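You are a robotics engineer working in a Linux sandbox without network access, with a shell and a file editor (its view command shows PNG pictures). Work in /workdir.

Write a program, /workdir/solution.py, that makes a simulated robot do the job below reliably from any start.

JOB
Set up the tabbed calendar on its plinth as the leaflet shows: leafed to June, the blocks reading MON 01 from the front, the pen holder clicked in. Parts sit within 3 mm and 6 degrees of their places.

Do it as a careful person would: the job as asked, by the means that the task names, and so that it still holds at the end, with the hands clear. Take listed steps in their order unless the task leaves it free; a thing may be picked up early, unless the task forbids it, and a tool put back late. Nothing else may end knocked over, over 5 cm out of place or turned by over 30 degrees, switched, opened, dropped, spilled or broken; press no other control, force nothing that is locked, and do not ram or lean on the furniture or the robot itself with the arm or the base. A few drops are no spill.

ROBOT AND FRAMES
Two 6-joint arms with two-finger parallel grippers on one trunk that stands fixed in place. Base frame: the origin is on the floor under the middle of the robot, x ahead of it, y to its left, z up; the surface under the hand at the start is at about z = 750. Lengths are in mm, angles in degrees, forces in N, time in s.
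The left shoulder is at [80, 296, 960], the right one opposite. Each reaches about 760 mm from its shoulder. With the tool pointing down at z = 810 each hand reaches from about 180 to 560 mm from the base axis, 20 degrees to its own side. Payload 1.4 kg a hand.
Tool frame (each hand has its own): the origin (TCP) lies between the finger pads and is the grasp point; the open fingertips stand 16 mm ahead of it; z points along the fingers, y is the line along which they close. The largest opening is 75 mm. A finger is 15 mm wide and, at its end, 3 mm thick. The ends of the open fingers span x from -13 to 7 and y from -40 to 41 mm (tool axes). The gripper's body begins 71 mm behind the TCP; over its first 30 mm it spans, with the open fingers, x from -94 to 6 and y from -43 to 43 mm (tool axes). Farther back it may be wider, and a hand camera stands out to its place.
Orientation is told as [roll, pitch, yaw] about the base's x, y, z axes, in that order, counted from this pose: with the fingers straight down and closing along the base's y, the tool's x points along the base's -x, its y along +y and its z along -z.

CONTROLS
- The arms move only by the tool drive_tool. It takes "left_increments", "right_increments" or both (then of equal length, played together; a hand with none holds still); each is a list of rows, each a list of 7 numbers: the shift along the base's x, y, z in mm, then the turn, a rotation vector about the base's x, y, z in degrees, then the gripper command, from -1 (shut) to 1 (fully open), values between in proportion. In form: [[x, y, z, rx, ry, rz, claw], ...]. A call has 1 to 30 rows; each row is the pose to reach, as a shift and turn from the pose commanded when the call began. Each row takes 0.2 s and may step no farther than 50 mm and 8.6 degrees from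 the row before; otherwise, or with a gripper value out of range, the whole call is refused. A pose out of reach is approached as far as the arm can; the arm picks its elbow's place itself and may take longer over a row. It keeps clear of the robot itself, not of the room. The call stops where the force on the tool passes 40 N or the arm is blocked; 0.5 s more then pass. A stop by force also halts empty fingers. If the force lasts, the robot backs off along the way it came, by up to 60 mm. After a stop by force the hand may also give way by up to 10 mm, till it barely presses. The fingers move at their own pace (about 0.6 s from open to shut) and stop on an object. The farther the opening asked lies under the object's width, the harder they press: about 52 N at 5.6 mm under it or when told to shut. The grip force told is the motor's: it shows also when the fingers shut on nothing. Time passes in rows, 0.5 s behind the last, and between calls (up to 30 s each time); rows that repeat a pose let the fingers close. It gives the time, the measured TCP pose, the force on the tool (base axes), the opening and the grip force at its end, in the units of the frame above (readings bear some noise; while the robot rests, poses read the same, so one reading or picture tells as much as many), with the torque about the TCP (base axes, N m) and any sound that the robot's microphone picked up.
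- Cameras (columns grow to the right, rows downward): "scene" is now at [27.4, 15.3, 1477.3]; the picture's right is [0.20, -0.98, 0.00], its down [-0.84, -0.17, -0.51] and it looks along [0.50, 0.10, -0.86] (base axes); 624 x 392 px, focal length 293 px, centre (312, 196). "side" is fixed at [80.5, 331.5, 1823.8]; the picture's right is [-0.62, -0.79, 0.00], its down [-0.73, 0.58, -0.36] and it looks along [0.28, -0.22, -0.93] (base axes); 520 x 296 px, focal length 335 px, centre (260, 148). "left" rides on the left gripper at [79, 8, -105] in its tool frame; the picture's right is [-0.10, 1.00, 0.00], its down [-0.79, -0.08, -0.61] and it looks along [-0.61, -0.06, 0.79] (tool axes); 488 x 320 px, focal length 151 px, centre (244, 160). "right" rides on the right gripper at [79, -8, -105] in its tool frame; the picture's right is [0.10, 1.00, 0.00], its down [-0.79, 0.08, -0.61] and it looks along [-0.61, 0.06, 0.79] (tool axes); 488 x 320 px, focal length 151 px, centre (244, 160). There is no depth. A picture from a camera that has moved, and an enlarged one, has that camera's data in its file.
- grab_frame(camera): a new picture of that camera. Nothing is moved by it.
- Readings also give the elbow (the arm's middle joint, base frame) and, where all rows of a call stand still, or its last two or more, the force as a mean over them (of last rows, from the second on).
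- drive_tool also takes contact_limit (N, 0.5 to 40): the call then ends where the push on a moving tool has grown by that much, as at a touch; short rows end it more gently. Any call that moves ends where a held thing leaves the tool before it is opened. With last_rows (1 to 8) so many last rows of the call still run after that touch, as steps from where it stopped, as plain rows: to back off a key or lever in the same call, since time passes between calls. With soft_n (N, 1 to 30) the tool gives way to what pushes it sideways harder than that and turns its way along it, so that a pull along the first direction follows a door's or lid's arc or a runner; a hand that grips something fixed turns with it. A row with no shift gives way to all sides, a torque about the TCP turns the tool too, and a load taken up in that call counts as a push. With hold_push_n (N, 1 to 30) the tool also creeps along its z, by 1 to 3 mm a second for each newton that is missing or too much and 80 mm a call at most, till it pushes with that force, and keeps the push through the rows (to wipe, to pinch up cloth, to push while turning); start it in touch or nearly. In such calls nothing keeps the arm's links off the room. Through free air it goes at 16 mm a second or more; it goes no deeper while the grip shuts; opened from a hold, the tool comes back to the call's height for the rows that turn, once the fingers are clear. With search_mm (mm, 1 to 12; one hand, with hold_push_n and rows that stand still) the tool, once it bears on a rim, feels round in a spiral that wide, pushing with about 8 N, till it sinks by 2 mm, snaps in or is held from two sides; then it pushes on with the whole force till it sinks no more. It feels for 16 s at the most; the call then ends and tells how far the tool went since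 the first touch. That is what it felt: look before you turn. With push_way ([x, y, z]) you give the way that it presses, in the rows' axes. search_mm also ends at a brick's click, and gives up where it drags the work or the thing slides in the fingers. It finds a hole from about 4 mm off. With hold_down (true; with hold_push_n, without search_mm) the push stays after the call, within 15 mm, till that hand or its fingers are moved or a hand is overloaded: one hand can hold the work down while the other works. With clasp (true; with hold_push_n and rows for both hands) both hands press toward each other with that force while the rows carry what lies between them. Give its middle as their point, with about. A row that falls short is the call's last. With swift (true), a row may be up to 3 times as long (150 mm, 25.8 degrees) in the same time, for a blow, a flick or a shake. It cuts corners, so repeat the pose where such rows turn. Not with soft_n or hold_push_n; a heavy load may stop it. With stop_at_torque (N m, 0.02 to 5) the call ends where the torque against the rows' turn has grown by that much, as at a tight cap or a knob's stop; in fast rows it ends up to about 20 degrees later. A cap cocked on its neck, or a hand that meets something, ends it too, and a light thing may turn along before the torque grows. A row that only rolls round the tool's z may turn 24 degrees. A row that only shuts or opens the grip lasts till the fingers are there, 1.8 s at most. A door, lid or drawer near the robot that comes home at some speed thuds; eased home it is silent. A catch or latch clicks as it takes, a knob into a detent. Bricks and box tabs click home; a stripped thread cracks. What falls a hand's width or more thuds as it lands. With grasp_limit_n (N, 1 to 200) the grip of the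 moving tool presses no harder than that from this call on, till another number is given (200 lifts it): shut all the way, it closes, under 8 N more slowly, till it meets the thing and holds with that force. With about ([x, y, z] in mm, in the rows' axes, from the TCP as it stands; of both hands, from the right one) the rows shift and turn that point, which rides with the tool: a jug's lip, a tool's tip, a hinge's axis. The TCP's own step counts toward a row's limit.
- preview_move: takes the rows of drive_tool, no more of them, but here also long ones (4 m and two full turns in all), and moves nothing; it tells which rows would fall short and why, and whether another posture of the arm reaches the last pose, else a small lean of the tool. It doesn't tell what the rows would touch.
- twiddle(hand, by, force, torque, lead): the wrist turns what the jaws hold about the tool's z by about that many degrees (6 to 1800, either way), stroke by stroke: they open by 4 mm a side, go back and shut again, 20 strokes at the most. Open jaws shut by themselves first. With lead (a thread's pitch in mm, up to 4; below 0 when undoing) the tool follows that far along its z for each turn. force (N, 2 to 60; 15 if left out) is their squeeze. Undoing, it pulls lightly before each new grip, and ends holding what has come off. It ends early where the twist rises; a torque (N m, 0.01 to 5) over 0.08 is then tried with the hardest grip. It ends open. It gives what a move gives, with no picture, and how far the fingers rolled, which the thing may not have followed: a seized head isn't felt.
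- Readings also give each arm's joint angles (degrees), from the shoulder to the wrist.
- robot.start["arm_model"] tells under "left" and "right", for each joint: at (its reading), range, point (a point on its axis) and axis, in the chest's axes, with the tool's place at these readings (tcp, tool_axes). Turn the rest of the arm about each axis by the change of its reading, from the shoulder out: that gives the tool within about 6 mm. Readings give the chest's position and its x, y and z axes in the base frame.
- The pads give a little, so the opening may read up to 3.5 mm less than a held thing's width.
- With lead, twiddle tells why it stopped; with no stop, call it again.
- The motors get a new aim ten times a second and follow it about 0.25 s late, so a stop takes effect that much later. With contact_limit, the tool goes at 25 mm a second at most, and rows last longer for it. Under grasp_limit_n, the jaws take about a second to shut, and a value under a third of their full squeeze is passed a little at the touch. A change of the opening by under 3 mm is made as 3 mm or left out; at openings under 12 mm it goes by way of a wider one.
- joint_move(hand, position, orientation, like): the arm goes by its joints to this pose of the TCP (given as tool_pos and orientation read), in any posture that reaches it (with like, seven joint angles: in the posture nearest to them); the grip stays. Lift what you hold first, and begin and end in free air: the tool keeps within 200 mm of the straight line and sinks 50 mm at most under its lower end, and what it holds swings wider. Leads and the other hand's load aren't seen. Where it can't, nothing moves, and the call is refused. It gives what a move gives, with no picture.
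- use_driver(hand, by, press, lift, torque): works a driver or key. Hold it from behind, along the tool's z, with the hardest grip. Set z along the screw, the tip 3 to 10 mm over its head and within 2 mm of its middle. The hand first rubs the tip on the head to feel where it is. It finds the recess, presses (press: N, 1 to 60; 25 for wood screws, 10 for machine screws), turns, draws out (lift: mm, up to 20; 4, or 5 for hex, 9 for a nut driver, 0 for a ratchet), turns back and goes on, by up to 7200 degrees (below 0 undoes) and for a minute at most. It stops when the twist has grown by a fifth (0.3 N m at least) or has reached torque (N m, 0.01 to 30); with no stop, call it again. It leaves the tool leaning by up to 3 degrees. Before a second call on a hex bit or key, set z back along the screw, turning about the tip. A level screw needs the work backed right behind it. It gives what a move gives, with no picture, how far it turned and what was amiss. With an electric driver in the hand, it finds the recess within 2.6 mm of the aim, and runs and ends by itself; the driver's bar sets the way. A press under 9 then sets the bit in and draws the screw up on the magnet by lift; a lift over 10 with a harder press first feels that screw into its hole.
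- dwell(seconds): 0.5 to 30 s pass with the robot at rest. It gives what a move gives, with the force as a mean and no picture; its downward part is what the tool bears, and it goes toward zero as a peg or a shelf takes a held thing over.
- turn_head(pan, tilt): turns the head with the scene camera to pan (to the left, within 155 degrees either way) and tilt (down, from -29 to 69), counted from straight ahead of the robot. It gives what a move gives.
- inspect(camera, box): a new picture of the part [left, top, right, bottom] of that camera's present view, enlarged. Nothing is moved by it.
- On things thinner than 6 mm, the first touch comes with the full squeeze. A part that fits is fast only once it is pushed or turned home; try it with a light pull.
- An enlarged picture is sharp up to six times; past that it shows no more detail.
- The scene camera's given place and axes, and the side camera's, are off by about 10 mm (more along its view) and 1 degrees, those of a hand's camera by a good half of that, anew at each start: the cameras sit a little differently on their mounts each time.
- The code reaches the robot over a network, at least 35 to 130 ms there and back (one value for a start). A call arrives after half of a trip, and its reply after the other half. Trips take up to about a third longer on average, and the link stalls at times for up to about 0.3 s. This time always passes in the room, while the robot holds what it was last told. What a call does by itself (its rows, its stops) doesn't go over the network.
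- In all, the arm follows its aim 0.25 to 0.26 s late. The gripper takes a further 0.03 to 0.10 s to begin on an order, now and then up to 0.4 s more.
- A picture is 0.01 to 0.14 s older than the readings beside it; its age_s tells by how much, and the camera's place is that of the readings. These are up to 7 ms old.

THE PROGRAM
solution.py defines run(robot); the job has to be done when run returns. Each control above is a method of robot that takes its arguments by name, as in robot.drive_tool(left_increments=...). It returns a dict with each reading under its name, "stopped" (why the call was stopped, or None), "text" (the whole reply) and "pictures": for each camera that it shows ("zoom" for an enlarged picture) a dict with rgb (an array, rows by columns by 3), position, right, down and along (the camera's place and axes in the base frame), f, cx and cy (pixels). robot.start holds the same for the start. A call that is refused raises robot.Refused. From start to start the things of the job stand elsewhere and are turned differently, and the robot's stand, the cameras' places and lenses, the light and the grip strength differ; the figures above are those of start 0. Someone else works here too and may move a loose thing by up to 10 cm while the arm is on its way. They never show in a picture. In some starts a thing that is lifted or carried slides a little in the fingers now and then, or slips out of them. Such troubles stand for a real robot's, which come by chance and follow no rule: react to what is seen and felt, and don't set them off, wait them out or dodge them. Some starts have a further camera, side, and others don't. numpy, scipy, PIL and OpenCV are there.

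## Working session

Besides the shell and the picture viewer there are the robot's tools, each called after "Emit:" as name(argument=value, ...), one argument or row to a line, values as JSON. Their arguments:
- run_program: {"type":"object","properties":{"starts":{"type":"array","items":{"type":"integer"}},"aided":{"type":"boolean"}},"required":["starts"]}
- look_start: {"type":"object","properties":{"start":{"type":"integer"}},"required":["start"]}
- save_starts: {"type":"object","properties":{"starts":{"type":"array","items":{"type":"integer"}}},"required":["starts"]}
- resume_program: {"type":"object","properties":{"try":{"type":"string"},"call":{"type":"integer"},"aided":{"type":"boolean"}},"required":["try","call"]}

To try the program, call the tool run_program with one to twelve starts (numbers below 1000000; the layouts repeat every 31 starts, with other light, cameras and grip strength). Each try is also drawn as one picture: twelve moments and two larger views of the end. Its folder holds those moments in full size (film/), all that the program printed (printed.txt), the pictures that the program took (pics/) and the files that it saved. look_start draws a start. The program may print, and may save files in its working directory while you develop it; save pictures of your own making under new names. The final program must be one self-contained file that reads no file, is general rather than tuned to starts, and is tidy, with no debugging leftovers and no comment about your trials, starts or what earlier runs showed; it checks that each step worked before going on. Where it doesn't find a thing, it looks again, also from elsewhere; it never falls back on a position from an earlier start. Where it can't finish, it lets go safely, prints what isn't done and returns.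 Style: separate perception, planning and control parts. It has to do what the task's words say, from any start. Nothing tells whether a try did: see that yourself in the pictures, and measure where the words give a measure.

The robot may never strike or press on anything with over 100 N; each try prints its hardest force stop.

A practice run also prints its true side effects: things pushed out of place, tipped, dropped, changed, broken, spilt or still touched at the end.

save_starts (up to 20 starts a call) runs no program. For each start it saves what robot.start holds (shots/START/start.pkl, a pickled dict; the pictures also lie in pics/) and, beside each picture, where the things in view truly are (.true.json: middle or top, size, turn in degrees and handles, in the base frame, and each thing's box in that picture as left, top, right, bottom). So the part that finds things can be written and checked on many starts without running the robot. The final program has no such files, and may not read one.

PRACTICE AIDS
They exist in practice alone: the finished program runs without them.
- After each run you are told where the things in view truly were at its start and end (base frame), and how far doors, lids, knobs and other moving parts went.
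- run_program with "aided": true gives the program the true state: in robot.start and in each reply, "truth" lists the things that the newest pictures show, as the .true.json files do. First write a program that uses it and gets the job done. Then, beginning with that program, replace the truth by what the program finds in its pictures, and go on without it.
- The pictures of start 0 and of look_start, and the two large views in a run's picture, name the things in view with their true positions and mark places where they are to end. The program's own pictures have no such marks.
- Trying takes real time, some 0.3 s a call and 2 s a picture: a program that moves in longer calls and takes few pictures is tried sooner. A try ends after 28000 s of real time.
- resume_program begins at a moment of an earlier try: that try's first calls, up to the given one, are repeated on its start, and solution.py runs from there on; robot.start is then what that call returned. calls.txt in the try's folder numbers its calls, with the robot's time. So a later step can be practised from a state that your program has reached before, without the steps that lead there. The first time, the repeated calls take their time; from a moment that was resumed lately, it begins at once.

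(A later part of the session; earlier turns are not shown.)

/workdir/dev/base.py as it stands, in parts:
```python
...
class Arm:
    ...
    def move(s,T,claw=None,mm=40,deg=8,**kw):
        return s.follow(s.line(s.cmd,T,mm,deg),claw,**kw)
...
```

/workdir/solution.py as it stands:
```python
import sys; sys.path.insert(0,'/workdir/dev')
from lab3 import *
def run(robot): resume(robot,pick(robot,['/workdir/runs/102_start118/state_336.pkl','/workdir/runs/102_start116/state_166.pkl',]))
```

```bash
cd /workdir; cat src/plans.py; cat dev/lab3.py
```

```text
from room import *
# ======================================================================
# Planning: where things stand, and how the hands take and move them
# ======================================================================


class Layout(Room):
    """The poses of the things on the desk, kept together with the room that they take up."""

    def __init__(self):
        super().__init__()
        self.poses, self.bases = {}, {}

    def __getitem__(self, name):
        return self.poses[name]

    def note(self, name, frame):
        """Notes a thing's pose; what stands on it moves along."""
        riders = {each: frame @ inverse(self[name]) @ self[each] for each, base in self.bases.items() if base == name}
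        self.poses[name] = frame
        self.put(name, frame, *SHAPES[name])
        if name in SEATS:
            self.bases[name] = self.base_under(frame)
        elif name == "calendar" and tilt_of(frame) > 45:
            self.bases[name] = "plinth"
            self.add(name, frame @ BACK_BOARD, BACK_BOARD_BOX)
        elif name == "calendar":
            self.bases[name] = "pad"
        for each, moved in riders.items():
            self.note(each, moved)

    def note_taken(self, name):
        self.remove(name)
        self.bases.pop(name, None)

    def base_under(self, frame):
        for base in {"plinth", "rack"} & self.poses.keys():
            if (np.abs(place_of(inverse(self[base]) @ frame)) < np.subtract(SHAPES[base][0][1], 5))[:2].all():
                return base
        return "pad"

    def socket_of(self, name):
        """The rack or the plinth, if this is a rod that stands in its hole there; else None."""
        base = self.bases.get(name)
        if (name, base) not in SOCKETS:
            return None
        local = inverse(self[base] @ SOCKETS[name, base][0]) @ self[name]
        return base if length(local[:2, 3]) < 5 and tilt_of(local) < 15 else None

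    def on_plinth(self, name):
        """A thing's pose in the plinth's frame."""
        return inverse(self["plinth"]) @ self[name]

    def corners(self, *names):
        """The corners of each box of these things."""
        return [transform(frame, box_corners(-half, half)) for name in names for frame, half in self.groups.get(name, ())]

    def seat(self, name):
        return self["plinth"] @ SEATS[name]

    def note_pad(self, frame):
        """Also closes the desk round the pad: the leaflet behind it, and the odds and ends beside it."""
        self.poses["pad"] = frame
        self.put("desk", frame, ([-1500, -900, -700], [1500, 900, 0]))
        self.put("surroundings", frame, ([-1500, 205, 0], [270, 900, 40]), ([610, -170, 0], [1500, 900, 45]),
                 ([-900, -70, 0], [-650, 900, 325]))
        self.put("leaflet", frame @ offset(0, 175, -5) @ pose(rx(-25)), ([-220, 0, 0], [270, 200, 340]))


def balls_of(name, grip, spacing=20):
    """A thing as balls in the tool frame, when the tool has this pose in the thing's frame."""
    return moved_balls(inverse(grip), np.concatenate([surface_balls(*box, spacing) for box in SHAPES[name]]))


def tent_balls(grip):
    """The same for the calendar with its back board swung out."""
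    return np.r_[balls_of("calendar", grip), moved_balls(inverse(grip) @ BACK_BOARD, surface_balls(*BACK_BOARD_BOX, 20))]


def tip_at(rotation, place):
    return pose(rotation, place - rotation @ FINGERTIP)


FOOT_OPENING = 58.0
FOOT_POSTURES = [(slant, dip) for dip in (30, 35, 39, 43) for slant in (32, 24)]


def foot_grip(slant, dip=0.0):
    """The left hand on the calendar's lower edge, coming so many degrees from its left and from above."""
    return tip_at(rz(25 - slant) @ rx(-dip) @ rz(-25) @ axes_from(Y, -Z), np.array([-80, FOOT + 19, -4.4]))


def foot_approach(slant, dip):
    """From the front, till the lower finger is under the edge that overhangs the riser; then up."""
    under = shifted(foot_grip(slant, dip), [0, -3 - 0.1 * dip, -23.5]) @ offset(y=-FOOT_OPENING / 2)
    steps = ((-45, 60), (-28, 0), (0, 0), (11, 32), (15, 70), (15, 145))
    return [shifted(under, way * rz(-slant) @ Y + up * Z) for way, up in steps]


def ring_grip(x=22.0, y=-2.0, z=-1.0, slant=57.0, lean=35.0):
    """The right hand on the calendar's rings, coming from the right; x, y and z place its fingertips."""
    return tip_at(rx(lean) @ rz(-slant) @ axes_from(-Y, Z), np.array([x, y, z]))


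RING_LOOKS = (ring_grip(20, -50, -3, 15, 85) @ offset(z=-150), ring_grip(125, -60, 85, 50))
RING_APPROACH = (ring_grip(55, 35, 60, 50), ring_grip(38, 40, 20), ring_grip(22, 25))


def foot_overhangs(layout):
    """Whether the calendar lies level, with room for a finger under its lower edge."""
    lying = layout["calendar"]
    finger = np.array([[*transform(lying, [-80, FOOT + 10, -24]), 11]])
    return tilt_of(lying) < 8 and min(layout.gaps(finger, ("calendar",)).values()) > 0


def handover_poses():
    """Poses of the calendar in which the left hand may offer it."""
    for roll, height, y, x, yaw in itertools.product((20, 35), (960, 1000), (50, 0, 100), (460, 420, 380), (-130, -140, -120)):
        yield pose(rz(yaw) @ ry(roll), [x, y, height]) @ offset(y=85)


def leaf_pose(month, posture, angle, beside=0.0):
    """The shut fingers behind a month's tab, in the standing calendar's frame, with its leaf at this angle."""
    side = 1 - 2 * (month % 2)
    yaw, pitch = (np.interp(angle, (5, 80), ends) for ends in zip(*posture))
    rotation = STANDING[:3, :3].T @ axes_from(rz(-side * yaw) @ ry(-side * pitch) @ X * -side, side * Z)
    touch = [np.interp(angle, (0, 50, 90, 166), values)
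             for values in ((4.5, 4.5, -22, -23), (0, 5 * side, 5 * side, 0), (-4, -4, -2, -2))]
    tab = rx(-angle) @ [side * (TAB_END - 1 + beside), tab_corners(month)[:, 1].mean(), 2]
    return pose(rotation, tab - rotation @ touch)


def leaf_stroke(month, posture):
    """The hand's poses for turning one leaf: ready, beside the tab, behind it, over the top and away."""
    behind = np.degrees(10 / tab_corners(month)[:, 1].mean())
    steps = [(22, 45), (behind, 28), *((angle, 0) for angle in np.r_[behind, 4:198:8]), (180, 45)]
    return [leaf_pose(month, posture, *step) for step in steps]


# How far the fingers point back and down: at the tab, and over the top.
LEAF_POSTURES = [((yaw, pitch), (top, 15)) for top in (30, 41, 19, 52) for pitch in (22, 29, 36) for yaw in (35, 45, 25, 15)]


def nudge_touches(way, end):
    """Poses of the shut fingers, in the standing calendar's frame, that touch its front board for a push along way.

    To draw it forward, they reach behind that board at its right end (1) or its left end (-1).
    """
    if way[1] > 0:
        spot, heading, yaws, sides = [0, -150, FRONT_FACE], Y, (0, 15, -15, 30, -30), (1, -1)
    elif way[1] < 0:
        spot, heading, yaws, sides = [end * (HALF_WIDTH - 12), -140, -12], -end * X, (0, 8, -8), [end]
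    else:
        spot, heading, yaws, sides = [end * HALF_WIDTH, -122, -1], way, (0, 15, -15, 30, -30), [end]
    for pitch, yaw, side in itertools.product((25, 35, 45, 55), yaws, sides):
        sine, cosine = np.sin(np.radians(pitch)), np.cos(np.radians(pitch))
        rotation = axes_from(cosine * rz(yaw) @ heading - sine * Z, side * Z)
        yield inverse(STANDING) @ tip_at(rotation, transform(STANDING, spot) - 3 * sine * heading)


def nudge_stroke(touch, way):
    """The hand's poses for such a push: ready, before the touch, and touching."""
    heading = unit((STANDING @ touch)[:3, 2] * [1, 1, 0])
    return [shifted(touch, step @ STANDING[:3, :3]) for step in (40 * Z - 47 * heading - 8 * way, -8 * way, 0 * way)]


def rib_grip(way, lean):
    """A fingertip in each of the plinth's grooves."""
    depth = RECESS_DEPTH - 8 * np.sin(np.radians(abs(lean)))
    return tip_at(ry(lean) @ rz(way) @ TOOL_DOWN, GROOVES.mean(0) * Y - depth * Z)


RIB_GRIPS = [rib_grip(way, lean) for lean in (0, 9, -9, 16, -16) for way in (0, 180)]


def can_set_on(arm, plinth):
    """Whether this arm has the reach to stand the calendar on a plinth in this pose, even if it sags in the fingers."""
    return arm.hand.room_at(shifted(plinth @ SETTING @ ring_grip(y=3, lean=26), 45 * Z)) > 10


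def plinth_ways(layout, setter):
    """Ways to turn the plinth toward the robot and bring it within the setter's reach, as lists of its poses.

    The fuller turns come first. It is turned where it stands if there is room, else drawn from under the
    calendar and turned in the air.
    """
    start, pad = layout["plinth"], layout["pad"]
    body = balls_of("plinth", np.eye(4))
    askew = abs(wrap(yaw_of(start) - yaw_of(pad)))

    def free(frames):
        return all(min(layout.gaps(moved_balls(frame, body), ("plinth", "desk")).values()) > 6 for frame in frames)

    def raised(frame):
        """Up, and toward the robot where nothing stands in the way."""
        rises = ([shifted(frame, share * (62 * Z - back * pad[:3, 1])) for share in (0.1, 0.4, 0.7, 1)] for back in (35, 15, 0))
        return next(filter(free, rises), [None])[-1]

    slides = (shifted(start, right * pad[:3, 0]) for right in range(0, 70, 10))
    slid = next((frame for frame in slides if raised(frame) is not None), None)
    rise = None if slid is None else [shifted(start, 6 * Z), shifted(slid, 6 * Z), raised(slid)]
    for short, y, x, sign in itertools.product((0, 5, 20, 45, 80), (25, 5, -15, -40), (37, 15, 60), (1, -1)):
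        end = pad @ pose(rz(sign * short), [x, y, PLINTH_TOP - PAD_TOP])
        if short < max(askew - 4, 1) and can_set_on(setter, end) and free([end]):
            low = [shifted(nudged(start, share * difference(end, start)), 6 * Z) for share in np.linspace(0, 1, 7)]
            if free(low[1:]):
                yield [*low, end]
            angle, above = wrap(yaw_of(end) - yaw_of(start)), raised(end)
            for whole in (angle, angle - 360 * np.sign(angle)) if rise and above is not None else ():
                turning = [pose(rz(yaw_of(start) + part), transform(pad, [35, min(y - 25, -15), 80])) for part in np.linspace(0, whole, 9)]
                yield [*rise, *turning, above, shifted(end, 6 * Z), end]


def plan_plinth_move(layout, arms):
    """The arm, its grip and the plinth's poses on the way, or None."""
    def suits(arm, grip, frames):
        return arm.merit([frame @ grip for frame in frames], FULL_OPENING, ("plinth",), spare=3, gap=5) >= 1

    start = layout["plinth"]
    holds = [(arm, grip) for grip in RIB_GRIPS for arm in arms if suits(arm, grip, [start, shifted(start, 25 * Z)])]
    return next(((arm, grip, way) for way in plinth_ways(layout, arms[1]) for arm, grip in holds if suits(arm, grip, way[::-1])), None)


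# Leafing draws the calendar to the left and to the front, so it is set down a little to the right and behind.
SETTING = offset(2.6, 0.6) @ STANDING
CALENDAR_FEET = np.array([[x, FOOT, -3] for x in (-70, 70)] + [transform(BACK_BOARD, [0, FOOT - HINGE[1], -3])])
CALENDAR_WAIST = np.array([[x, FOOT / 2, 0] for x in (-50, 50)])


def setting_error(calendar, points):
    """How far (mm) these points of the calendar are from where it is to be set, given its pose in the plinth's frame."""
    return float(np.linalg.norm(transform(calendar, points) - transform(SETTING, points), axis=1).max())


def calendar_miss(calendar):
    """The shift that takes the calendar's middle to its place, given its pose in the plinth's frame."""
    return (transform(STANDING, CALENDAR_WAIST) - transform(calendar, CALENDAR_WAIST)).mean(0) * [1, 1, 0]


def in_grooves(calendar):
    misses = transform(calendar, CALENDAR_FEET) - transform(STANDING, CALENDAR_FEET)
    return bool(((misses > [-7, -4, -4.5]) & (misses < [7, 6, 2.5])).all())


LOW_THINGS = ("desk", "plinth", "rack", *BLOCK_SIZES)
BLOCK_GRIPS = [tip_at(axes_from(z, y), 1.5 * z) for axis in np.eye(3) for y in (axis, -axis)
               for z in turn(np.outer(range(0, 360, 15), y)) @ np.roll(axis, 1)]
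BLOCK_TWISTS = [pose(rx(lean) @ rz(yaw), abs(lean) / 2.5 * Z) for lean in (0, 15, -15) for yaw in (0, 14, -14, 28, -28)]
BLOCK_STOPS = [pose(lying, 15 * Z) for lying in (np.eye(3), rx(90), rx(-90), ry(90), ry(-90))]
TAKING_SPARE, LEAVING_SPARE = 16.0, 6.0


def hover_for(name):
    return 70.0 if name == "pen" else 45.0


def opening_for(name, grip, spare=0.0):
    return min(float(np.abs(grip[:3, 1]) @ PART_SIZES[name]) + spare, FULL_OPENING)


def grip_merit(pilot, name, frame, grip, spare):
    """As Pilot.merit, for taking or leaving a small part in this pose; an upright hand counts for more."""
    goal = frame @ grip
    tilt = angle_between(goal[:3, 2], -Z)
    if tilt > (52 if name in BLOCK_SIZES else 77) or abs(goal[2, 1]) > 0.45:
        return -9.0
    opening = opening_for(name, grip, spare)
    merit = pilot.merit([goal, shifted(goal, hover_for(name) * Z)], opening, (name, *LOW_THINGS), spare=22, gap=18)
    if merit > 0:
        merit = min(merit, pilot.clearance(pilot.hand.joints_for(goal), opening, (name,)) / 4)
    return merit * (1 - tilt / 200)


class Move:
    """How a small part is taken and where it goes.

    grip is the hand's pose in the part's frame, once the part is turned by twist where it stands:
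    a round part is only thought so, a block is turned by the closing fingers. These come to it
    opened by spare more than its width. The part ends at the pose end in the frame of base, which
    is the plinth or the pad. dips lists the ways in which it can be felt into its seat.
    """

    def __init__(self, name, arm, grip, twist, spare, base, end, dips=()):
        self.name, self.arm, self.grip, self.twist, self.spare = name, arm, grip, twist, spare
        self.base, self.end, self.dips, self.misses = base, end, list(dips), 0


def twisted(frame, twist):
    return shifted(twist @ pose(frame), place_of(frame))


def resting_poses(layout, name, stances, near=None):
    """Poses in which a part may be put down on the pad for a new grip, in one of these stances after the other."""
    near = place_of(layout[name] if near is None else near)
    spots = transform(layout["pad"], [[x, y, 0] for x in range(-350, 400, 40) for y in range(-110, 60, 40)])
    radius = 75 if name == "pen" else 62
    free = [spot for spot in spots if min(layout.gaps(np.array([[*spot + 15 * Z, radius]]), (name, "desk")).values()) > 0]
    free.sort(key=lambda spot: length(spot - near) + 0.5 * abs(spot[0] - 400))
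    for stance, spot, yaw in itertools.product(stances, free[:7:3], range(0, 360, 30)):
        yield pose(rz(yaw), spot) @ stance


def dip_poses(name, end, way):
    """A part's poses, in the plinth's frame, for feeling it into its seat by drawing it this way.

    It is tilted so that its foremost corner is lowest: over the seat, dipped in, drawn against the walls, and set upright.
    """
    if name in BLOCK_SIZES:
        corner, slope, above = BLOCK_SIZES[name] / 2 * (way - Z), 4.3 / BLOCK_SIZES[name] * way, 0
    else:
        corner, slope, above = PEG_RADIUS * way, 0.26 * way, PEG_LENGTH / 2 + 0.5
< truncated lines 312-362 >
...  return Move(name, arm, grip, twist, spare, "plinth", SEATS[name], plan_dips(layout, arm, name, SEATS[name], grip))
        for stop in resting_poses(layout, name, BLOCK_STOPS[:3] if name == "weekday" else BLOCK_STOPS) if start else ():
            hold = shared(start, usable(stop, start, TAKING_SPARE, least))
            if hold and (pocketed or tilt_of(layout[name]) - tilt_of(stop) > 45 or usable(stop, end, TAKING_SPARE, least)):
                return Move(name, hold[0], BLOCK_GRIPS[hold[1]], twist, spare, "pad", inverse(layout["pad"]) @ stop)
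    return None


def plan_retreat(layout, move):
    """A move that takes a held block to the pad, turned much as in its seat, so that it can be gripped anew; or None."""
    name, seat = move.name, layout.seat(move.name)
    for stop in sorted(resting_poses(layout, name, BLOCK_STOPS[:1], seat), key=lambda each: abs(wrap(yaw_of(each) - yaw_of(seat)))):
        if grip_merit(move.arm, name, stop, move.grip, TAKING_SPARE) > 0.3:
            return Move(name, move.arm, move.grip, move.twist, move.spare, "pad", inverse(layout["pad"]) @ stop)
    return None


def has_fallen(name, frame):
    return name in ROD_SIZES and tilt_of(frame) > 45


def upright_rod_grips(name):
    turns = [ry(tilt) @ TOOL_DOWN for tilt in (0, -8, -15, -22, -30, -37, -45, 15, 30, 45)]
    return [pose(each, {"holder": 33, "pen": 92}[name] * Z - each @ [-4, 0, 4]) for each in turns]


def fallen_rod_grips(name):
    """Grips whose fingertips stop just short of what the rod lies on. The holder is also taken by its ends."""
    heights, depth = {"holder": ((33, 45), 7.5), "pen": ((85, 115, 45), 3.0)}[name]
    grips = [tip_at(ry(side * tilt) @ TOOL_DOWN, height * Z - side * (depth - 8 * abs(np.cos(np.radians(tilt)))) * X)
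             for height in heights for tilt in (50, 60, 75, 90, 110, 130) for side in (-1, 1)]
    return grips + [tip_at(axes_from(X, side * Z), 28 * Z + depth * X) for side in (-1, 1) if name == "holder"]


def plan_rod_move(layout, arms, name):
    """The next move of the holder or the pen. An upright hand sees and holds them best.

    A fallen holder is stood up on the pad first. Where no one grip does for both ends, a rod is laid down anew.
    """
    def usable(frame, holds, least=0.0):
        """For each hold that will do, its best twists with their merits."""
        twists = [pose(turn(angle * frame[:3, 2])) for angle in range(0, 360, 15)]
        merits = {(arm, k): np.array([grip_merit(arm, name, twisted(frame, twist), grips[k], spare) for twist in twists])
                  for arm, k in holds}
        return {hold: [(twists[i], each[i]) for i in np.argsort(-each)[:6] if each[i] > least]
                for hold, each in merits.items() if each.max() > least}

    def moves_to(base, frame):
        options = []
        for (arm, k), ends in usable(frame, start).items():
            twist, first = start[arm, k][0]
            for last, second in ends:
                move = Move(name, arm, grips[k], twist, spare, base, inverse(layout[base]) @ twisted(frame, last))
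                options.append((min(first, second, 0.4) + tilt_of(move.end @ move.grip) / 150, move))
        return [move for _, move in sorted(options, key=lambda each: -each[0])]

    fallen = has_fallen(name, layout[name])
    grips, spare = (fallen_rod_grips(name), 13) if fallen else (upright_rod_grips(name), 24)
    every = list(itertools.product(arms, range(len(grips))))
    start = usable(layout[name], every)
    stand = next(resting_poses(layout, name, [np.eye(4)]), None) if fallen and name == "holder" else None
    base, goal = ("plinth", layout.seat(name)) if stand is None else ("pad", stand)
    for move in moves_to(base, goal):
        plugged = (name, base) == ("holder", "plinth")
        move.dips = list(plan_dips(layout, move.arm, name, move.end, move.grip)) if plugged else []
        if move.dips or not plugged:
            return move
    ends = usable(goal, every, 0.25) if fallen and start else {}
    stops = [(max(each[0][1] for each in found.values()), stop) for stop in resting_poses(layout, name, STANCES[name][:1])
             if (found := usable(stop, ends))]
    return next((move for _, stop in sorted(stops, key=lambda each: -each[0]) for move in moves_to("pad", stop)), None)


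def plan_bedding(layout, arms):
    """An arm, and the pose in the holder's frame in which its shut fingertips lie across the rim; or None."""
    for arm in arms:
        touches = (pose(rz(yaw)) @ tip_at(TOOL_DOWN, RIM) for yaw in range(0, 360, 20))
        touch = arm.best(touches, lambda each: [shifted(layout["holder"] @ each, up * Z) for up in (0, 40)],
                         opening=0, ignore=("holder",), spare=25)
        if touch is not None and arm.hand.room_at(layout["holder"] @ touch) > 14:
            return arm, touch
    return None


def bedding_forces(touch):
    """The forces on the rim, in the holder's frame. Their line circles the collar's middle, but never leaves the collar."""
    line = unit(PEG_LENGTH * Z - transform(touch, FINGERTIP))
    rocking = [26 * line + rz(angle) @ X * (3 - angle / 400) for angle in range(0, 720, 90)]
    return [12 * line, 20 * line, 26 * line, *rocking, 26 * line, 12 * line, 0 * line]


def sits_in_seat(name, frame):
    """Whether a part, given in the plinth's frame, is where it belongs. The pen leans as it will."""
    shift, angle = {"holder": (5, 3.5), "pen": (6, 9)}.get(name, (3.2, 6.5))
    turned = length(rotvec_of(frame)) if name in BLOCK_SIZES else tilt_of(frame)
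    return length(place_of(frame) - place_of(SEATS[name])) < shift and turned < angle
import sys; sys.path.insert(0,'/workdir/src'); sys.path.insert(0,'/workdir/dev')
import pickle,os,time,traceback
import job as _job,cell as _cell,eyes as _eyes,vision as _vision,arms as _arms
from job import *
np.set_printoptions(precision=1,suppress=True,linewidth=200)
LOG=open('log.txt','a') if '/runs/' in os.getcwd() else sys.stdout
def log(*a,**k): print(*a,file=LOG,flush=True,**k)
def truth(link,name,k=0):
    t=[t for t in link.readings.get('truth',[]) if t['name']==name]
    return t[k] if len(t)>k else None
def tr(link,*names):
    for t in link.readings.get('truth',[]):
        if any(n in t['name'] for n in names): log('   T',t['name'],t['centre'],t.get('yaw',''),t.get('tilt',''),t.get('now',''))
def draw(view,pairs,scale=1.5):
    im=cv2.resize(view.rgb.astype(np.uint8)[:,:,::-1],None,fx=scale,fy=scale,interpolation=cv2.INTER_CUBIC)
    for model,T in pairs:
        _,px,_,_=edge_pieces(view,model,T)
        for a,b in px: cv2.line(im,tuple(((a*scale-.5)*16).astype(int)),tuple(((b*scale-.5)*16).astype(int)),(0,255,0),1,cv2.LINE_AA,4)
    return im
_n=[0];DUMP=[0]
def snap(view,*pairs,tag='',**more):
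    _n[0]+=1;cv2.imwrite(f'dbg_{_n[0]:03d}_{tag}.jpg',draw(view,pairs))
    pickle.dump(dict(rgb=view.rgb.astype(np.uint8),f=view.focal,cx=view.centre[0],cy=view.centre[1],camera=view.camera,free=view.free,**more),open(f'view_{_n[0]:03d}.pkl','wb'))
def load_view(path):
    d=pickle.load(open(path,'rb'));v=View(d,d['camera']);v.free=d['free'];return v,d
_locate=_vision.locate
def traced(view,model,guess,doubt,*a,**k):
    fit=_locate(view,model,guess,doubt,*a,**k);f=sys._getframe(1);who=f.f_code.co_name
    while who in('sight','locate_block'): f=f.f_back;who=f.f_code.co_name
    if 'name' in f.f_locals: who+='_'+str(f.f_locals['name'])
    if DUMP[0] or fit.support<0.5: snap(view,(model,fit.frame),tag=who,guess=guess,frame=fit.frame,doubt=doubt)
    else: _n[0]+=1
    log(f' [{_n[0]}]',who,round(fit.support,2),fit.count,difference(fit.frame,guess),'wk',round(fit.weakest,2));return fit
if '/runs/' in os.getcwd():
    for m in list(sys.modules.values()):
        if getattr(m,'locate',None) is _locate: m.locate=traced
    _send=Hand.send
    def send(s,aims,**o):
        r=_send(s,aims,**o)
        if s.halted: log('  HALT',s.name,s.halted,s.link.readings.get(s.halted,''),s.joints)
        return r
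    Hand.send=send
def save(j,name):
    r=j.link.robot;j.link.robot=None;j.link.readings.pop('pictures',None);pickle.dump(j,open(name+'.pkl','wb'));j.link.robot=r
def load(robot,path):
    j=pickle.load(open(path,'rb'));j.link.robot=robot;j.link.readings.update(robot.start);j.survey.__dict__.setdefault('landmarks',None);j.survey.arms=j.arms;j.layout.note_pad(j.layout['pad']);return j
if '/runs/' in os.getcwd():
    TRACE=open('trace.txt','a');_call=Link.call
    def call(s,control,**a):
        r=_call(s,control,**a)
        if control not in('inspect','grab_frame'):
            h='left' if 'left_increments' in a else 'right';R=s.readings;f=sys._getframe(1);names=[]
            while f and len(names)<6:
                if f.f_code.co_name not in('send','follow','run','<module>'): names.append(f.f_code.co_name)
                if f.f_code.co_name=='run': break
                f=f.f_back
            print(s.robot._n-1,R['clock'],h[0],len(a.get(h+'_increments',[])),'/'.join(names[:3][::-1]),R[h+'_tool_pos'],R[h+'_orientation'],'w',R[h+'_gripper_width'],R[h+'_grip_force'],'F',R[h+'_force'],r.get('stopped') or '',r.get('heard',''),*[f'{k}:{r[k]}' for k in r if k not in s.robot.start and k not in('stopped','text','pictures','truth','heard') and 'allow' not in k and 'mean' not in k],file=TRACE,flush=True)
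        return r
    Link.call=call
    _settle=Hand.settle
    def settle(s,goal,point=None,*a,**k):
        r=_settle(s,goal,point,*a,**k);c=offset(*(FINGERTIP if point is None else point));print('   settled',r,difference(goal@c,s.pose@c),file=TRACE,flush=True);return r
    Hand.settle=settle
if '/runs/' in os.getcwd():
    JL=open('joints.txt','a');_send2=Hand.send
    def send2(s,aims,**o):
        q0=s.joints;r=_send2(s,aims,**o);q=s.joints;a=s.chain.solve(s.aim,q)[0];b=s.chain.solve(aims[-2],q)[0] if len(aims)>1 else q0
        print(s.link.robot._n-1,int(s.name=='left'),len(aims),int(r),round(s.opening,1),*np.r_[q0,q,a,b,s.leads.ravel()].round(3),file=JL,flush=True);return r
    Hand.send=send2

TRUE={'tabbed calendar':(-17.6,11.3,82.8),'weekday block':place_of(SEATS['weekday']),'pen holder':place_of(SEATS['holder'])+[0,0,28],'desk pen':place_of(SEATS['pen'])+[0,0,67]}
def true_state(j):
    T=j.link.readings.get('truth',[]);p=[t for t in T if t['name']=='calendar plinth'];out=[]
    if not p: return ''
    P=pose(rz(p[0]['yaw']),np.array(p[0]['centre'])+[0,0,9])
    for t in T:
        if t['name'] in TRUE or t['name']=='date cube':
            c=transform(inverse(P),t['centre']);d=min((c-g for g in([TRUE[t['name']]] if t['name'] in TRUE else[place_of(SEATS[k]) for k in('white','red')])),key=length)
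            if length(d)<40: out.append(f"{t['name'].split()[-1][:4]}{d} {wrap(t['yaw']-p[0]['yaw']):.0f}/{t.get('tilt',0):.0f}")
    return ' '.join(out)
if '/runs/' in os.getcwd():
    _ach=Job.achieve;_k=[0]
    def nm(f): return f.__name__ if hasattr(f,'__name__') else f.func.__name__+'_'+f.args[0]
    def ach(j,is_done,attempt,tries):
        def w(f,check):
            def g():
                try: r=f()
                except Trouble as e:
                    log('## TROUBLE',nm(f),e,'call',j.link.robot._n-1,'t',j.link.readings['clock'],[round(a.hand.opening,1) for a in j.arms])
                    for a in j.arms:
                        if not a.parked: snap(a.camera.look(),tag='trouble_'+a.name)
                    snap(j.survey.head.look(),tag='trouble_head',truth=j.link.readings.get('truth'));raise
                k=f.args[0] if hasattr(f,'args') else 'calendar' if 'plinth'==j.layout.bases.get('calendar') else None
                m=difference(j.layout.on_plinth(k),SEATS.get(k,STANDING)) if check and k else ''
                if check and k=='calendar': m=f"{-calendar_miss(j.layout.on_plinth(k))} m{j.survey.month}"
                log('##',nm(f),r,m,'call',j.link.robot._n-1,'t',j.link.readings['clock'],true_state(j) if check else '')
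                if check: save(j,f'state_{j.link.robot._n-1}')
                return r
            return g
        return _ach(j,w(is_done,1),w(attempt,0),tries)
    Job.achieve=ach
def resume(robot,path):
    j=load(robot,path);undone=j.do();j.withdraw();print(undone);return j
def true_of(j,name):
    T=j.link.readings.get('truth',[]);p=[t for t in T if t['name']=='calendar plinth']
    key={'weekday':'weekday block','holder':'pen holder','pen':'desk pen'}.get(name,'date cube')
    if not p: return None
    P=pose(rz(p[0]['yaw']),np.array(p[0]['centre'])+[0,0,9]);c=[(transform(inverse(P),t['centre']),t) for t in T if t['name']==key]
    if not c: return None
    c,t=min(c,key=lambda e:length((e[0]-place_of(SEATS[name]))[:2]));return c,wrap(t['yaw']-p[0]['yaw']),t.get('tilt',0)
if '/runs/' in os.getcwd():
    _bring=Job.bring
    def bring(j,move,near):
        base=_bring(j,move,near);t=true_of(j,move.name)
        if t and move.base=='plinth':
            b=inverse(base)@move.arm.hand.pose@inverse(j.grip);mid={'holder':28,'pen':67}.get(move.name,0)
            log('## hover',move.name,move.arm.name,'true-believed',t[0]-transform(b,[0,0,mid]),'tilt',t[2],round(tilt_of(b)),'toolz',(inverse(base)@move.arm.hand.pose)[:3,2],'grip',difference(j.grip,move.grip),'call',j.link.robot._n-1)
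            j.base_seen=base;save(j,f'hover_{j.link.robot._n-1}')
        return base
    Job.bring=bring
    _press=Hand.press
    def press(s,goal,force,rows=1):
        r=_press(s,goal,force,rows);j=sys._getframe(1).f_locals.get('self');t=isinstance(j,Job) and j.move and true_of(j,j.move.name)
        if t: print('   pressed',np.array(force),'off goal',difference(s.pose,goal),'true',t[0]-place_of(SEATS[j.move.name]),t[1:],file=TRACE,flush=True)
        return r
    Hand.press=press
if '/runs/' in os.getcwd():
    _touch=Job.touch_plinth
    def touch_plinth(j,move,near):
        base=_touch(j,move,near);t=true_of(j,move.name)
        if t: log('## touched true-believed',t[0]-transform(inverse(base)@move.arm.hand.pose@inverse(j.grip),[0,0,28]),'shift',place_of(base)-place_of(j.base_seen),'call',j.link.robot._n-1)
        return base
    Job.touch_plinth=touch_plinth
if '/runs/' in os.getcwd():
    _watch=Survey.watch_calendar
    def watch_calendar(s,camera,calendar):
        r=_watch(s,camera,calendar);J=type('J',(),dict(link=s.head.link))
        if r[0] is not None: log('## watch',(transform(r[0],CALENDAR_WAIST)-transform(STANDING,CALENDAR_WAIST)).mean(0),round(tilt_of(r[0]),1),'spread',r[1],true_state(J),[t.get('now') for t in s.head.link.readings.get('truth',[]) if t['name']=='back board'])
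        return r
    Survey.watch_calendar=watch_calendar
def pick(robot,paths):
    s='_'+os.getcwd().split('_')[-1]+'/';own=[p for p in paths if s in p] or paths
    return min(own,key=lambda p:abs(pickle.load(open(p,'rb')).link.readings['clock']-robot.start['clock']))
if '/runs/' in os.getcwd():
    _ig=_job.in_grooves
    def in_grooves(c):
        r=_ig(c);log('   in_grooves',r,(transform(c,CALENDAR_FEET)-transform(STANDING,CALENDAR_FEET)).ravel());return r
    _job.in_grooves=in_grooves
```

```bash
cd /workdir; ls runs | tail -20; grep '^##' runs/102_start119/log.txt | cut -c1-150 | head -60; ls runs/102_start119 | grep state
```

```text
097_start107
098_start96
099_start104
100_start103
101_start99
102_start107
102_start111
102_start112
102_start113
102_start114
102_start115
102_start116
102_start117
102_start118
102_start119
102_start120
102_start121
103_start116
104_start118
105_start116
## is_ready False  call 2 t 3.3 
## get_ready None  call 48 t 59.7 
## is_ready True  call 48 t 59.7 
## plinth_is_handy True  call 49 t 59.7 
## calendar_stands False  call 50 t 59.7 
## watch [ 2.4  5.  18.9] 77.8 spread 28.75 cale[ 2.9  6.  19.2] -2/79 []
## watch [ 1.9 -3.6 10.7] 75.7 spread 28.0 cale[ 2.8 -2.  10.2] 0/77 []
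## watch [ 2.9 -0.1 12.7] 76.6 spread 28.5 cale[ 3.8  0.9 12.2] 0/77 []
## watch [2.  1.  3.3] 75.8 spread 28.5 cale[2.8 2.  3.2] 0/77 []
## stand_calendar None  call 111 t 142.7 
## calendar_stands True [ 2.1  4.1 -0. ] m0 call 117 t 150.9 cale[ 2.9  5.  -0.8] 0/76
## shows_june False [ 2.2  4.2 -0. ] m0 call 118 t 150.9 cale[ 2.9  5.  -0.8] 0/76
## turn_leaf None  call 128 t 170.4 
## shows_june False [ 1.1  3.2 -0. ] m1 call 130 t 174.1 cale[ 1.9  4.  -0.8] -1/76
## turn_leaf None  call 139 t 190.9 
## shows_june False [ 1.7  2.2 -0. ] m2 call 141 t 194.6 cale[ 1.8  3.  -0.8] 0/77
## turn_leaf None  call 152 t 213.2 
## shows_june False [ 0.5  1.5 -0. ] m3 call 154 t 217.0 cale[ 0.8  2.  -0.8] -1/76
## turn_leaf None  call 164 t 234.3 
## shows_june False [ 1.2  0.6 -0. ] m4 call 166 t 238.0 cale[ 1.8  1.  -0.8] 0/76
## turn_leaf None  call 175 t 255.1 
## shows_june True [-0.8  0.7 -0. ] m5 call 177 t 258.9 cale[-0.2  1.  -0.8] -1/76
## calendar_is_centred True [-0.8  0.7 -0. ] m5 call 178 t 258.9 cale[-0.2  1.  -0.8] -1/76
## is_seated_weekday False [347.4  -8.6 -12.5  -0.5  -1.6  93.6] call 180 t 258.9 cale[-0.2  1.  -0.8] -1/76
## hover weekday right true-believed [ 0.8  1.4 -0.9] tilt 10 9 toolz [ 0.1  0.6 -0.8] grip [ 0.1 -0.2 -0.2  1.1 -0.4  0.2] call 200
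## seat_weekday None  call 209 t 300.0 
## is_seated_weekday True [-0.1 -0.5  0.  -0.5 -2.4 -0.9] call 213 t 307.7 cale[-0.2  1.  -0.8] -1/76 bloc[-0.5  0.8 -0.3] 0/0
## is_seated_white False [285.8 204.2 -12.6  -9.4   9.2  96.5] call 215 t 307.7 cale[-0.2  1.  -0.8] -1/76 bloc[-0.5  0.8 -0.3] 0/0
## hover white right true-believed [-0.5 10.2 -3.9] tilt 8 11 toolz [-0.1  0.6 -0.8] grip [-1.3  3.4  0.3 -0.3 -0.6  0.3] call 241
## TROUBLE seat_white the white cube did not sink into its pocket call 246 t 363.0 [0.0, 29.2]
## is_seated_white False [285.8 204.1 -12.6  -9.4   9.2  96.5] call 252 t 370.8 cale[-0.2  0.  -0.8] -1/76 bloc[-0.5 -0.2 -0.3] 0/0
## hover white right true-believed [-1.2  9.5 -3.3] tilt 8 12 toolz [-0.1  0.6 -0.8] grip [-1.4  3.4  0.3 -0.2 -0.6  0.3] call 262
## seat_white None  call 271 t 397.8 
## is_seated_white False [ 2.3  7.9  1.5  9.  -3.6 -0.6] call 274 t 402.4 cube[ 0.8 11.8  4.7] 0/28 cale[-0.2  0.  -0.8] -1/76 bloc[-0.5 -0.2 -0.3] 0/
## seat_white None  call 280 t 415.9 
## is_seated_white False [ 1.  11.7  6.  28.   0.2 -0.2] call 283 t 420.8 cube[ 0.8 11.8  4.7] 0/28 cale[-0.2  0.  -0.8] -1/76 bloc[-0.5 -0.2 -0.3] 0/
## hover white right true-believed [ 1.7 -1.   4. ] tilt 23 11 toolz [-0.1  0.1 -1. ] grip [-0.1 -0.5  7.7 -0.4 -0.1 -0.2] call 302
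## seat_white None  call 311 t 459.7 
## is_seated_white True [ 0.  -0.6  0.1 -0.4  0.  -0.1] call 314 t 464.8 cube[-0.4 -0.2 -0.3] -1/0 cale[-0.2  0.  -0.8] -1/76 bloc[-0.5 -0.2 -0.3] 0/0
## is_seated_red False [322.5  71.5 -12.5   0.1  -1.9  70.8] call 316 t 464.8 cube[-0.4 -0.2 -0.3] -1/0 cale[-0.2  0.  -0.8] -1/76 bloc[-0.5 -0.2 -0.3
## hover red right true-believed [-0.6  0.  -0.9] tilt 14 12 toolz [-0.1  0.7 -0.7] grip [ 0.   1.7 -0.8  2.8  0.  -0. ] call 342
## seat_red None  call 351 t 509.7 
## is_seated_red True [ 0.8 -0.4  0.   0.3 -1.1 -0.5] call 354 t 513.7 cube[-0.4 -0.2 -0.3] -1/0 cale[-0.2  0.  -0.8] -1/76 bloc[-0.5 -0.2 -0.3] 0/0 c
## is_seated_holder False [ 99.9 125.1  16.1  -0.2   0.4   0.1] call 357 t 513.7 cube[-0.4 -0.2 -0.3] -1/0 cale[-0.2  0.  -0.8] -1/76 bloc[-0.5 -0.2 -
## hover holder right true-believed [ 2.8 -0.8  0.4] tilt 16 15 toolz [-0.1  0.2 -1. ] grip [-1.9 -0.   2.3  0.  -1.2 -0. ] call 385
## touched true-believed [ 2.9 -0.9 -0.4] shift [ 0. -0.  0.] call 387
## seat_holder None  call 400 t 567.0 
## is_seated_holder True [-0.   0.1  0.1  1.   0.6 -0. ] call 404 t 571.4 cube[-0.4 -0.2 -0.3] -1/0 cale[-0.2  0.  -0.8] -1/76 bloc[-0.5 -0.2 -0.3] 0/
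## holder_is_upright False [-0.8  0.7 -0. ] m5 call 404 t 571.4 cube[-0.4 -0.2 -0.3] -1/0 cale[-0.2  0.  -0.8] -1/76 bloc[-0.5 -0.2 -0.3] 0/0 cube[ 0.
## bed_holder None  call 428 t 598.2 
## holder_is_upright True [-0.8  0.7 -0. ] m5 call 431 t 601.1 cube[-0.4 -0.2 -0.3] -1/0 cale[-1.2  0.  -0.8] -1/76 bloc[-0.5 -0.2 -0.3] 0/0 cube[ 0.6
## is_seated_pen False [157.6 126.6 -18.8   1.2   1.2   0.3] call 434 t 601.1 cube[-0.4 -0.2 -0.3] -1/0 cale[-1.2  0.  -0.8] -1/76 bloc[-0.5 -0.2 -0.3
## hover pen right true-believed [-4.3 -1.8  1.8] tilt 1 0 toolz [ 0.  0. -1.] grip [-0.7 -0.1 -4.4 -0.2 -0.2  0. ] call 455
## seat_pen None  call 464 t 639.2 
## is_seated_pen True [ 0.1  0.7  0.1 -0.6  2.4  0. ] call 468 t 642.1 cube[-0.4 -0.2 -0.3] -1/0 cale[-1.2  0.  -0.8] -1/76 bloc[-0.5 -0.2 -0.3] 0/0 c
## shows_june True [-0.9  0.4 -0. ] m5 call 469 t 642.1 cube[-0.4 -0.2 -0.3] -1/0 cale[-1.2  0.  -0.8] -1/76 bloc[-0.5 -0.2 -0.3] 0/0 cube[ 0.6 -0.9 -
## calendar_is_centred True [-0.9  0.4 -0. ] m5 call 470 t 642.1 cube[-0.4 -0.2 -0.3] -1/0 cale[-1.2  0.  -0.8] -1/76 bloc[-0.5 -0.2 -0.3] 0/0 cube[ 0
## is_seated_weekday True [-0.3 -1.3 -0.1 -3.1 -1.9 -0.8] call 472 t 642.1 cube[-0.4 -0.2 -0.3] -1/0 cale[-1.2  0.  -0.8] -1/76 bloc[-0.5 -0.2 -0.3] 0
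## is_seated_white True [-0.1 -0.6  0.2 -0.4  0.3 -0.2] call 474 t 642.1 cube[-0.4 -0.2 -0.3] -1/0 cale[-1.2  0.  -0.8] -1/76 bloc[-0.5 -0.2 -0.3] 0/0
## is_seated_red True [ 0.8 -0.4  0.1  0.3 -2.2 -0.9] call 476 t 642.1 cube[-0.4 -0.2 -0.3] -1/0 cale[-1.2  0.  -0.8] -1/76 bloc[-0.5 -0.2 -0.3] 0/0 c
state_117.pkl
state_118.pkl
state_130.pkl
state_141.pkl
state_154.pkl
state_166.pkl
state_177.pkl
state_178.pkl
state_180.pkl
state_2.pkl
state_213.pkl
state_215.pkl
state_252.pkl
state_274.pkl
state_283.pkl
state_314.pkl
state_316.pkl
state_48.pkl
state_49.pkl
state_50.pkl
```

```bash
cd /workdir; ./rs 102_start119 178; cat >> solution.py <<'E'
import collections
_cnt=collections.Counter();_ffs=Job.feel_for_seat
def ffs(j,move,base):
    w,r=_ffs(j,move,base);_cnt[move.name]+=1
    return w,(5 if _cnt[move.name]<=2 else r)
Job.feel_for_seat=ffs
E
```

```text
(no output)
```

Emit:
resume_program(
  try="102_start119",
  call=178,
  aided=true,
)

```text
start 119: the program ran to its end; ended at 723 s after 396 calls; force stops 0; side effects: none; picture: runs/106_start119/film.png
truly, at the start (base frame, mm): calendar plinth middle [415.0, -30.0, 764.0], turned -89.0 degrees; date cube middle [560.0, -293.0, 768.0], turned 9.0 degrees; tabbed calendar middle [378.0, 307.0, 794.0], turned -89.0 degrees; weekday block middle [346.0, -299.0, 770.0], turned 4.0 degrees; date cube middle [427.0, -371.0, 770.0], turned -18.0 degrees; desk pen middle [489.0, -322.0, 827.0], turned -89.0 degrees; pen holder middle [489.0, -264.0, 807.0], turned -89.0 degrees; back board middle [367.0, 307.0, 792.0], turned to -0.0 degrees (shut 0.0, open 28.0); tabbed february leaf middle [387.0, 309.0, 798.0], turned to -0.0 degrees (shut 0.0, open 329.0); tabbed april leaf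 middle [387.0, 309.0, 798.0], turned to -0.0 degrees (shut 0.0, open 329.0); tabbed june leaf middle [388.0, 309.0, 797.0], turned to -0.0 degrees (shut 0.0, open 329.0); tabbed august leaf middle [388.0, 309.0, 797.0], turned to -0.0 degrees (shut 0.0, open 329.0); tabbed january leaf middle [387.0, 305.0, 798.0], turned to -0.0 degrees (shut 0.0, open 329.0); tabbed october leaf middle [388.0, 309.0, 796.0], turned to -0.0 degrees (shut 0.0, open 329.0); tabbed march leaf middle [387.0, 305.0, 798.0], turned to -0.0 degrees (shut 0.0, open 329.0); tabbed december leaf middle [389.0, 309.0, 796.0], turned to -0.0 degrees (shut 0.0, open 329.0)
truly, at the end (base frame, mm): calendar plinth middle [414.0, -30.0, 764.0], turned -90.0 degrees; date cube middle [351.0, -8.0, 782.0], turned -90.0 degrees; tabbed calendar middle [425.0, -12.0, 855.0], turned -90.0 degrees; weekday block middle [350.0, 48.0, 782.0], turned -90.0 degrees; date cube middle [351.0, -49.0, 782.0], turned -90.0 degrees; desk pen middle [362.0, -167.0, 846.0], turned -60.0 degrees; pen holder middle [361.0, -165.0, 791.0], turned -15.0 degrees; memo block middle [391.0, 310.0, 773.0], turned -96.0 degrees; pen middle [390.0, -660.0, 755.0], turned -10.0 degrees; pen middle [350.0, -705.0, 755.0], turned 5.0 degrees; drilled block middle [486.0, -292.0, 772.0], turned -88.0 degrees; highlighter middle [370.0, -755.0, 759.0], turned -4.0 degrees
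truly, parts that move: back board turns from 0 (shut) to 28 (open) degrees: -0 at the start, -0 to 28 on the way, 28 at the end; tabbed february leaf turns from 0 (shut) to 329 (open) degrees: -0 at the start, -0 to 330.2 on the way, 329.2 at the end; tabbed april leaf turns from 0 (shut) to 329 (open) degrees: -0 at the start, -0 to 330 on the way, 329.2 at the end; tabbed june leaf turns from 0 (shut) to 329 (open) degrees: -0 at the start, -0 to -0 on the way, -0 at the end; tabbed august leaf turns from 0 (shut) to 329 (open) degrees: -0 at the start, -0 to -0 on the way, -0 at the end; tabbed january leaf turns from 0 (shut) to 329 (open) degrees: -0 at the start, -0 to 330.2 on the way, 329.2 at the end; tabbed october leaf turns from 0 (shut) to 329 (open) degrees: -0 at the start, -0 to -0 on the way, -0 at the end; tabbed march leaf turns from 0 (shut) to 329 (open) degrees: -0 at the start, -0 to 330 on the way, 329.2 at the end
Trouble: the weekday block did not sink into its pocket.
Trouble: the weekday block did not sink into its pocket.
Trouble: the white cube did not sink into its pocket.
Trouble: the white cube did not sink into its pocket.
Trouble: the red cube did not sink into its pocket.
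Trouble: the red cube did not sink into its pocket.
[]
```

```bash
cd /workdir; grep '^##' runs/106_start119/log.txt | cut -c1-130 | head -60; cat build.py
```

```text
## is_ready True [-0.8  0.7 -0. ] m5 call 2 t 261.6 cale[-0.2  1.  -0.8] -1/76
## plinth_is_handy True [-0.8  0.7 -0. ] m5 call 3 t 261.6 cale[-0.2  1.  -0.8] -1/76
## calendar_stands True [-0.8  0.7 -0. ] m5 call 6 t 261.6 cale[-0.2  1.  -0.8] -1/76
## shows_june True [-0.8  0.7 -0. ] m5 call 7 t 261.6 cale[-0.2  1.  -0.8] -1/76
## calendar_is_centred True [-0.9  0.7 -0. ] m5 call 8 t 261.6 cale[-0.2  1.  -0.8] -1/76
## is_seated_weekday False [347.4  -8.6 -12.5  -0.3  -1.7  93.7] call 10 t 261.6 cale[-0.2  1.  -0.8] -1/76
## hover weekday right true-believed [ 0.4  1.4 -0. ] tilt 11 10 toolz [ 0.1  0.6 -0.8] grip [ 0.2  0.8 -1.4  1.3 -0.6  0.3] call 
## TROUBLE seat_weekday the weekday block did not sink into its pocket call 39 t 301.4 [0.0, 61.2]
## is_seated_weekday False [347.5  -8.6 -12.5  -0.3  -1.7  93.7] call 45 t 311.3 cale[-0.2  1.  -0.8] -1/76
## hover weekday right true-believed [ 0.1  0.3 -0.3] tilt 10 9 toolz [-0.1  0.6 -0.8] grip [ 0.3  0.6 -0.4  2.1 -0.2  0.1] call 5
## TROUBLE seat_weekday the weekday block did not sink into its pocket call 62 t 334.3 [0.0, 61.2]
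## is_seated_weekday False [347.4  -8.6 -12.5  -0.3  -1.7  93.7] call 68 t 342.9 cale[-0.2  1.  -0.8] -1/76
## hover weekday right true-believed [ 1.4  1.5 -0.7] tilt 7 9 toolz [ 0.1  0.4 -0.9] grip [ 0.3  0.6 -0.5  2.2 -0.2  0.1] call 77
## seat_weekday None  call 86 t 366.3 
## is_seated_weekday True [ 1.7 -1.2 -0.6 -3.2 -3.5 -1.6] call 90 t 372.4 cale[-0.2  1.  -0.8] -1/76 bloc[ 0.5  0.8 -0.3] 0/0
## is_seated_white False [285.8 204.2 -12.6  -9.3   9.2  96.4] call 92 t 372.4 cale[-0.2  1.  -0.8] -1/76 bloc[ 0.5  0.8 -0.3] 0/0
## seat_white None  call 114 t 408.0 
## is_seated_white False [274.4  44.8 -12.3   0.8   0.5 -29.4] call 117 t 410.7 cale[-0.2  1.  -0.8] -1/76 bloc[ 0.5  0.8 -0.3] 0/
## hover white right true-believed [1.1 1.5 0.4] tilt 11 12 toolz [-0.2  0.1 -1. ] grip [ 1.5  0.   0.6  0.   3.1 -0. ] call 137
## TROUBLE seat_white the white cube did not sink into its pocket call 142 t 440.0 [0.0, 29.2]
## is_seated_white False [274.4  44.8 -12.3   0.8   0.5 -29.4] call 148 t 447.4 cale[-0.2  1.  -0.8] -1/76 bloc[ 0.5  0.8 -0.3] 0/
## hover white right true-believed [1.3 1.3 1. ] tilt 13 12 toolz [-0.5  0.1 -0.9] grip [1.5 0.  0.5 0.  3.5 0. ] call 157
## TROUBLE seat_white the white cube did not sink into its pocket call 162 t 464.8 [0.0, 28.9]
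## is_seated_white False [274.4  44.8 -12.3   0.8   0.5 -29.5] call 167 t 470.9 cale[-0.2  1.  -0.8] -1/76 bloc[ 0.5  0.8 -0.3] 0/
## hover white right true-believed [0.2 0.8 0.8] tilt 10 12 toolz [-0.2  0.1 -1. ] grip [1.5 0.1 0.4 0.  3.6 0. ] call 178
## seat_white None  call 187 t 493.4 
## is_seated_white True [ 0.2 -0.9  0.1 -0.4  0.4  0.1] call 190 t 497.9 cube[ 0.6 -0.2 -0.3] 0/0 cale[-0.2  1.  -0.8] -1/76 bloc[
## is_seated_red False [322.5  71.4 -12.5   0.1  -2.   70.7] call 192 t 497.9 cube[ 0.6 -0.2 -0.3] 0/0 cale[-0.2  1.  -0.8] -1/76 
## hover red right true-believed [-1.   1.  -0.4] tilt 14 12 toolz [-0.1  0.7 -0.7] grip [-0.   2.  -0.1  2.9 -0.1  0.1] call 213
## TROUBLE seat_red the red cube did not sink into its pocket call 219 t 532.4 [0.0, 28.9]
## is_seated_red False [322.5  71.4 -12.5   0.1  -2.   70.7] call 225 t 539.8 cube[ 0.6 -0.2 -0.3] 0/0 cale[-0.2  1.  -0.8] -1/76 
## hover red right true-believed [ 0.3  1.3 -1.7] tilt 10 12 toolz [-0.1  0.4 -0.9] grip [-0.   2.1 -0.1  2.7 -0.1  0.1] call 232
## TROUBLE seat_red the red cube did not sink into its pocket call 237 t 556.0 [0.0, 28.9]
## is_seated_red False [322.4  71.3 -12.5   0.1  -2.   70.7] call 243 t 563.4 cube[ 0.6 -0.2 -0.3] 0/0 cale[-0.2  1.  -0.8] -1/76 
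## hover red right true-believed [ 0.6  0.9 -1.4] tilt 14 12 toolz [-0.1  0.7 -0.7] grip [-0.   2.  -0.1  2.8 -0.1  0.1] call 256
## seat_red None  call 265 t 590.9 
## is_seated_red True [ 0.5 -0.4  0.1  0.3 -1.1 -0.7] call 269 t 596.1 cube[ 0.6 -0.2 -0.3] 0/0 cale[-0.2  1.  -0.8] -1/76 bloc[ 0
## is_seated_holder False [100.  125.1  16.1  -0.1  -0.1   0.1] call 272 t 596.1 cube[ 0.6 -0.2 -0.3] 0/0 cale[-0.2  1.  -0.8] -1/
## hover holder right true-believed [-0.9 -1.  -2.5] tilt 16 15 toolz [-0.2  0.2 -1. ] grip [ 0.8  0.  -2.3 -0.2 -0.9  0. ] call 2
## touched true-believed [-0.7 -1.5 -0.1] shift [ 0.2 -1.6  2.4] call 300
## seat_holder None  call 311 t 642.2 
## is_seated_holder True [-0.   0.1  0.1  1.4  0.5 -0. ] call 315 t 646.2 cube[ 0.7 -0.6 -0.3] 0/0 cale[-1.4 -0.3 -0.8] 0/76 bloc[
## holder_is_upright False [-0.9  0.7 -0. ] m5 call 315 t 646.2 cube[ 0.7 -0.6 -0.3] 0/0 cale[-1.4 -0.3 -0.8] 0/76 bloc[ 0.6 -1.6 
## bed_holder None  call 340 t 673.6 
## holder_is_upright True [-0.9  0.7 -0. ] m5 call 343 t 676.6 cube[ 0.7 -0.6 -0.3] 0/0 cale[-0.4 -0.3 -0.8] 0/76 bloc[ 1.6 -1.6 -
## is_seated_pen False [157.2 127.8 -18.8   1.1   1.3   2.3] call 346 t 676.6 cube[ 0.7 -0.6 -0.3] 0/0 cale[-0.4 -0.3 -0.8] 0/76 b
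## hover pen right true-believed [ 1.2 -1.1  0.7] tilt 1 0 toolz [ 0.  0. -1.] grip [-1.  -0.2  0.8 -0.1 -0.8  0. ] call 368
## seat_pen None  call 378 t 715.7 
## is_seated_pen True [ 0.1  0.7  0.1 -0.2  2.4  0. ] call 382 t 718.6 cube[ 0.7 -0.6 -0.3] 0/0 cale[-0.4 -0.3 -0.8] 0/76 bloc[ 1.
## shows_june True [-0.9  0.4 -0. ] m5 call 383 t 718.6 cube[ 0.7 -0.6 -0.3] 0/0 cale[-0.4 -0.3 -0.8] 0/76 bloc[ 1.6 -1.6 -0.3] 0/
## calendar_is_centred True [-0.9  0.5 -0. ] m5 call 384 t 718.6 cube[ 0.7 -0.6 -0.3] 0/0 cale[-0.4 -0.3 -0.8] 0/76 bloc[ 1.6 -1.6
## is_seated_weekday True [ 1.6 -1.2 -0.6 -3.2 -3.3 -1.6] call 386 t 718.6 cube[ 0.7 -0.6 -0.3] 0/0 cale[-0.4 -0.3 -0.8] 0/76 bloc
## is_seated_white True [ 0.2 -0.9  0.2 -0.2  0.2  0. ] call 388 t 718.6 cube[ 0.7 -0.6 -0.3] 0/0 cale[-0.4 -0.3 -0.8] 0/76 bloc[ 
## is_seated_red True [ 0.6 -0.4  0.1  0.3 -1.8 -1. ] call 390 t 718.6 cube[ 0.7 -0.6 -0.3] 0/0 cale[-0.4 -0.3 -0.8] 0/76 bloc[ 1.
## is_seated_holder True [-0.   0.1  0.1  0.6  0.2  0. ] call 393 t 718.6 cube[ 0.7 -0.6 -0.3] 0/0 cale[-0.4 -0.3 -0.8] 0/76 bloc[
## is_seated_pen True [ 0.1  0.7  0.1 -0.3  2.4  0. ] call 396 t 718.6 cube[ 0.7 -0.6 -0.3] 0/0 cale[-0.4 -0.3 -0.8] 0/76 bloc[ 1.
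"""Joins src/*.py into final.py."""
import re
order=['geometry','vision','parts','eyes','survey','room','plans','arms','cell','job']
out=open('/workdir/src/header.txt').read()
for m in order:
    s=re.sub(r'^from (%s) import \*\n'%'|'.join(order),'',open(f'/workdir/src/{m}.py').read())
    imports=re.search(r'^import itertools.*?import Rotation\n\n',s,re.S|re.M)
    if imports: out+=imports[0].rstrip()+'\n';s=s.replace(imports[0],'')
    out+='\n\n'+s.strip()+'\n'
open('/workdir/final.py','w').write(out);print(len(out.splitlines()),'lines')
```

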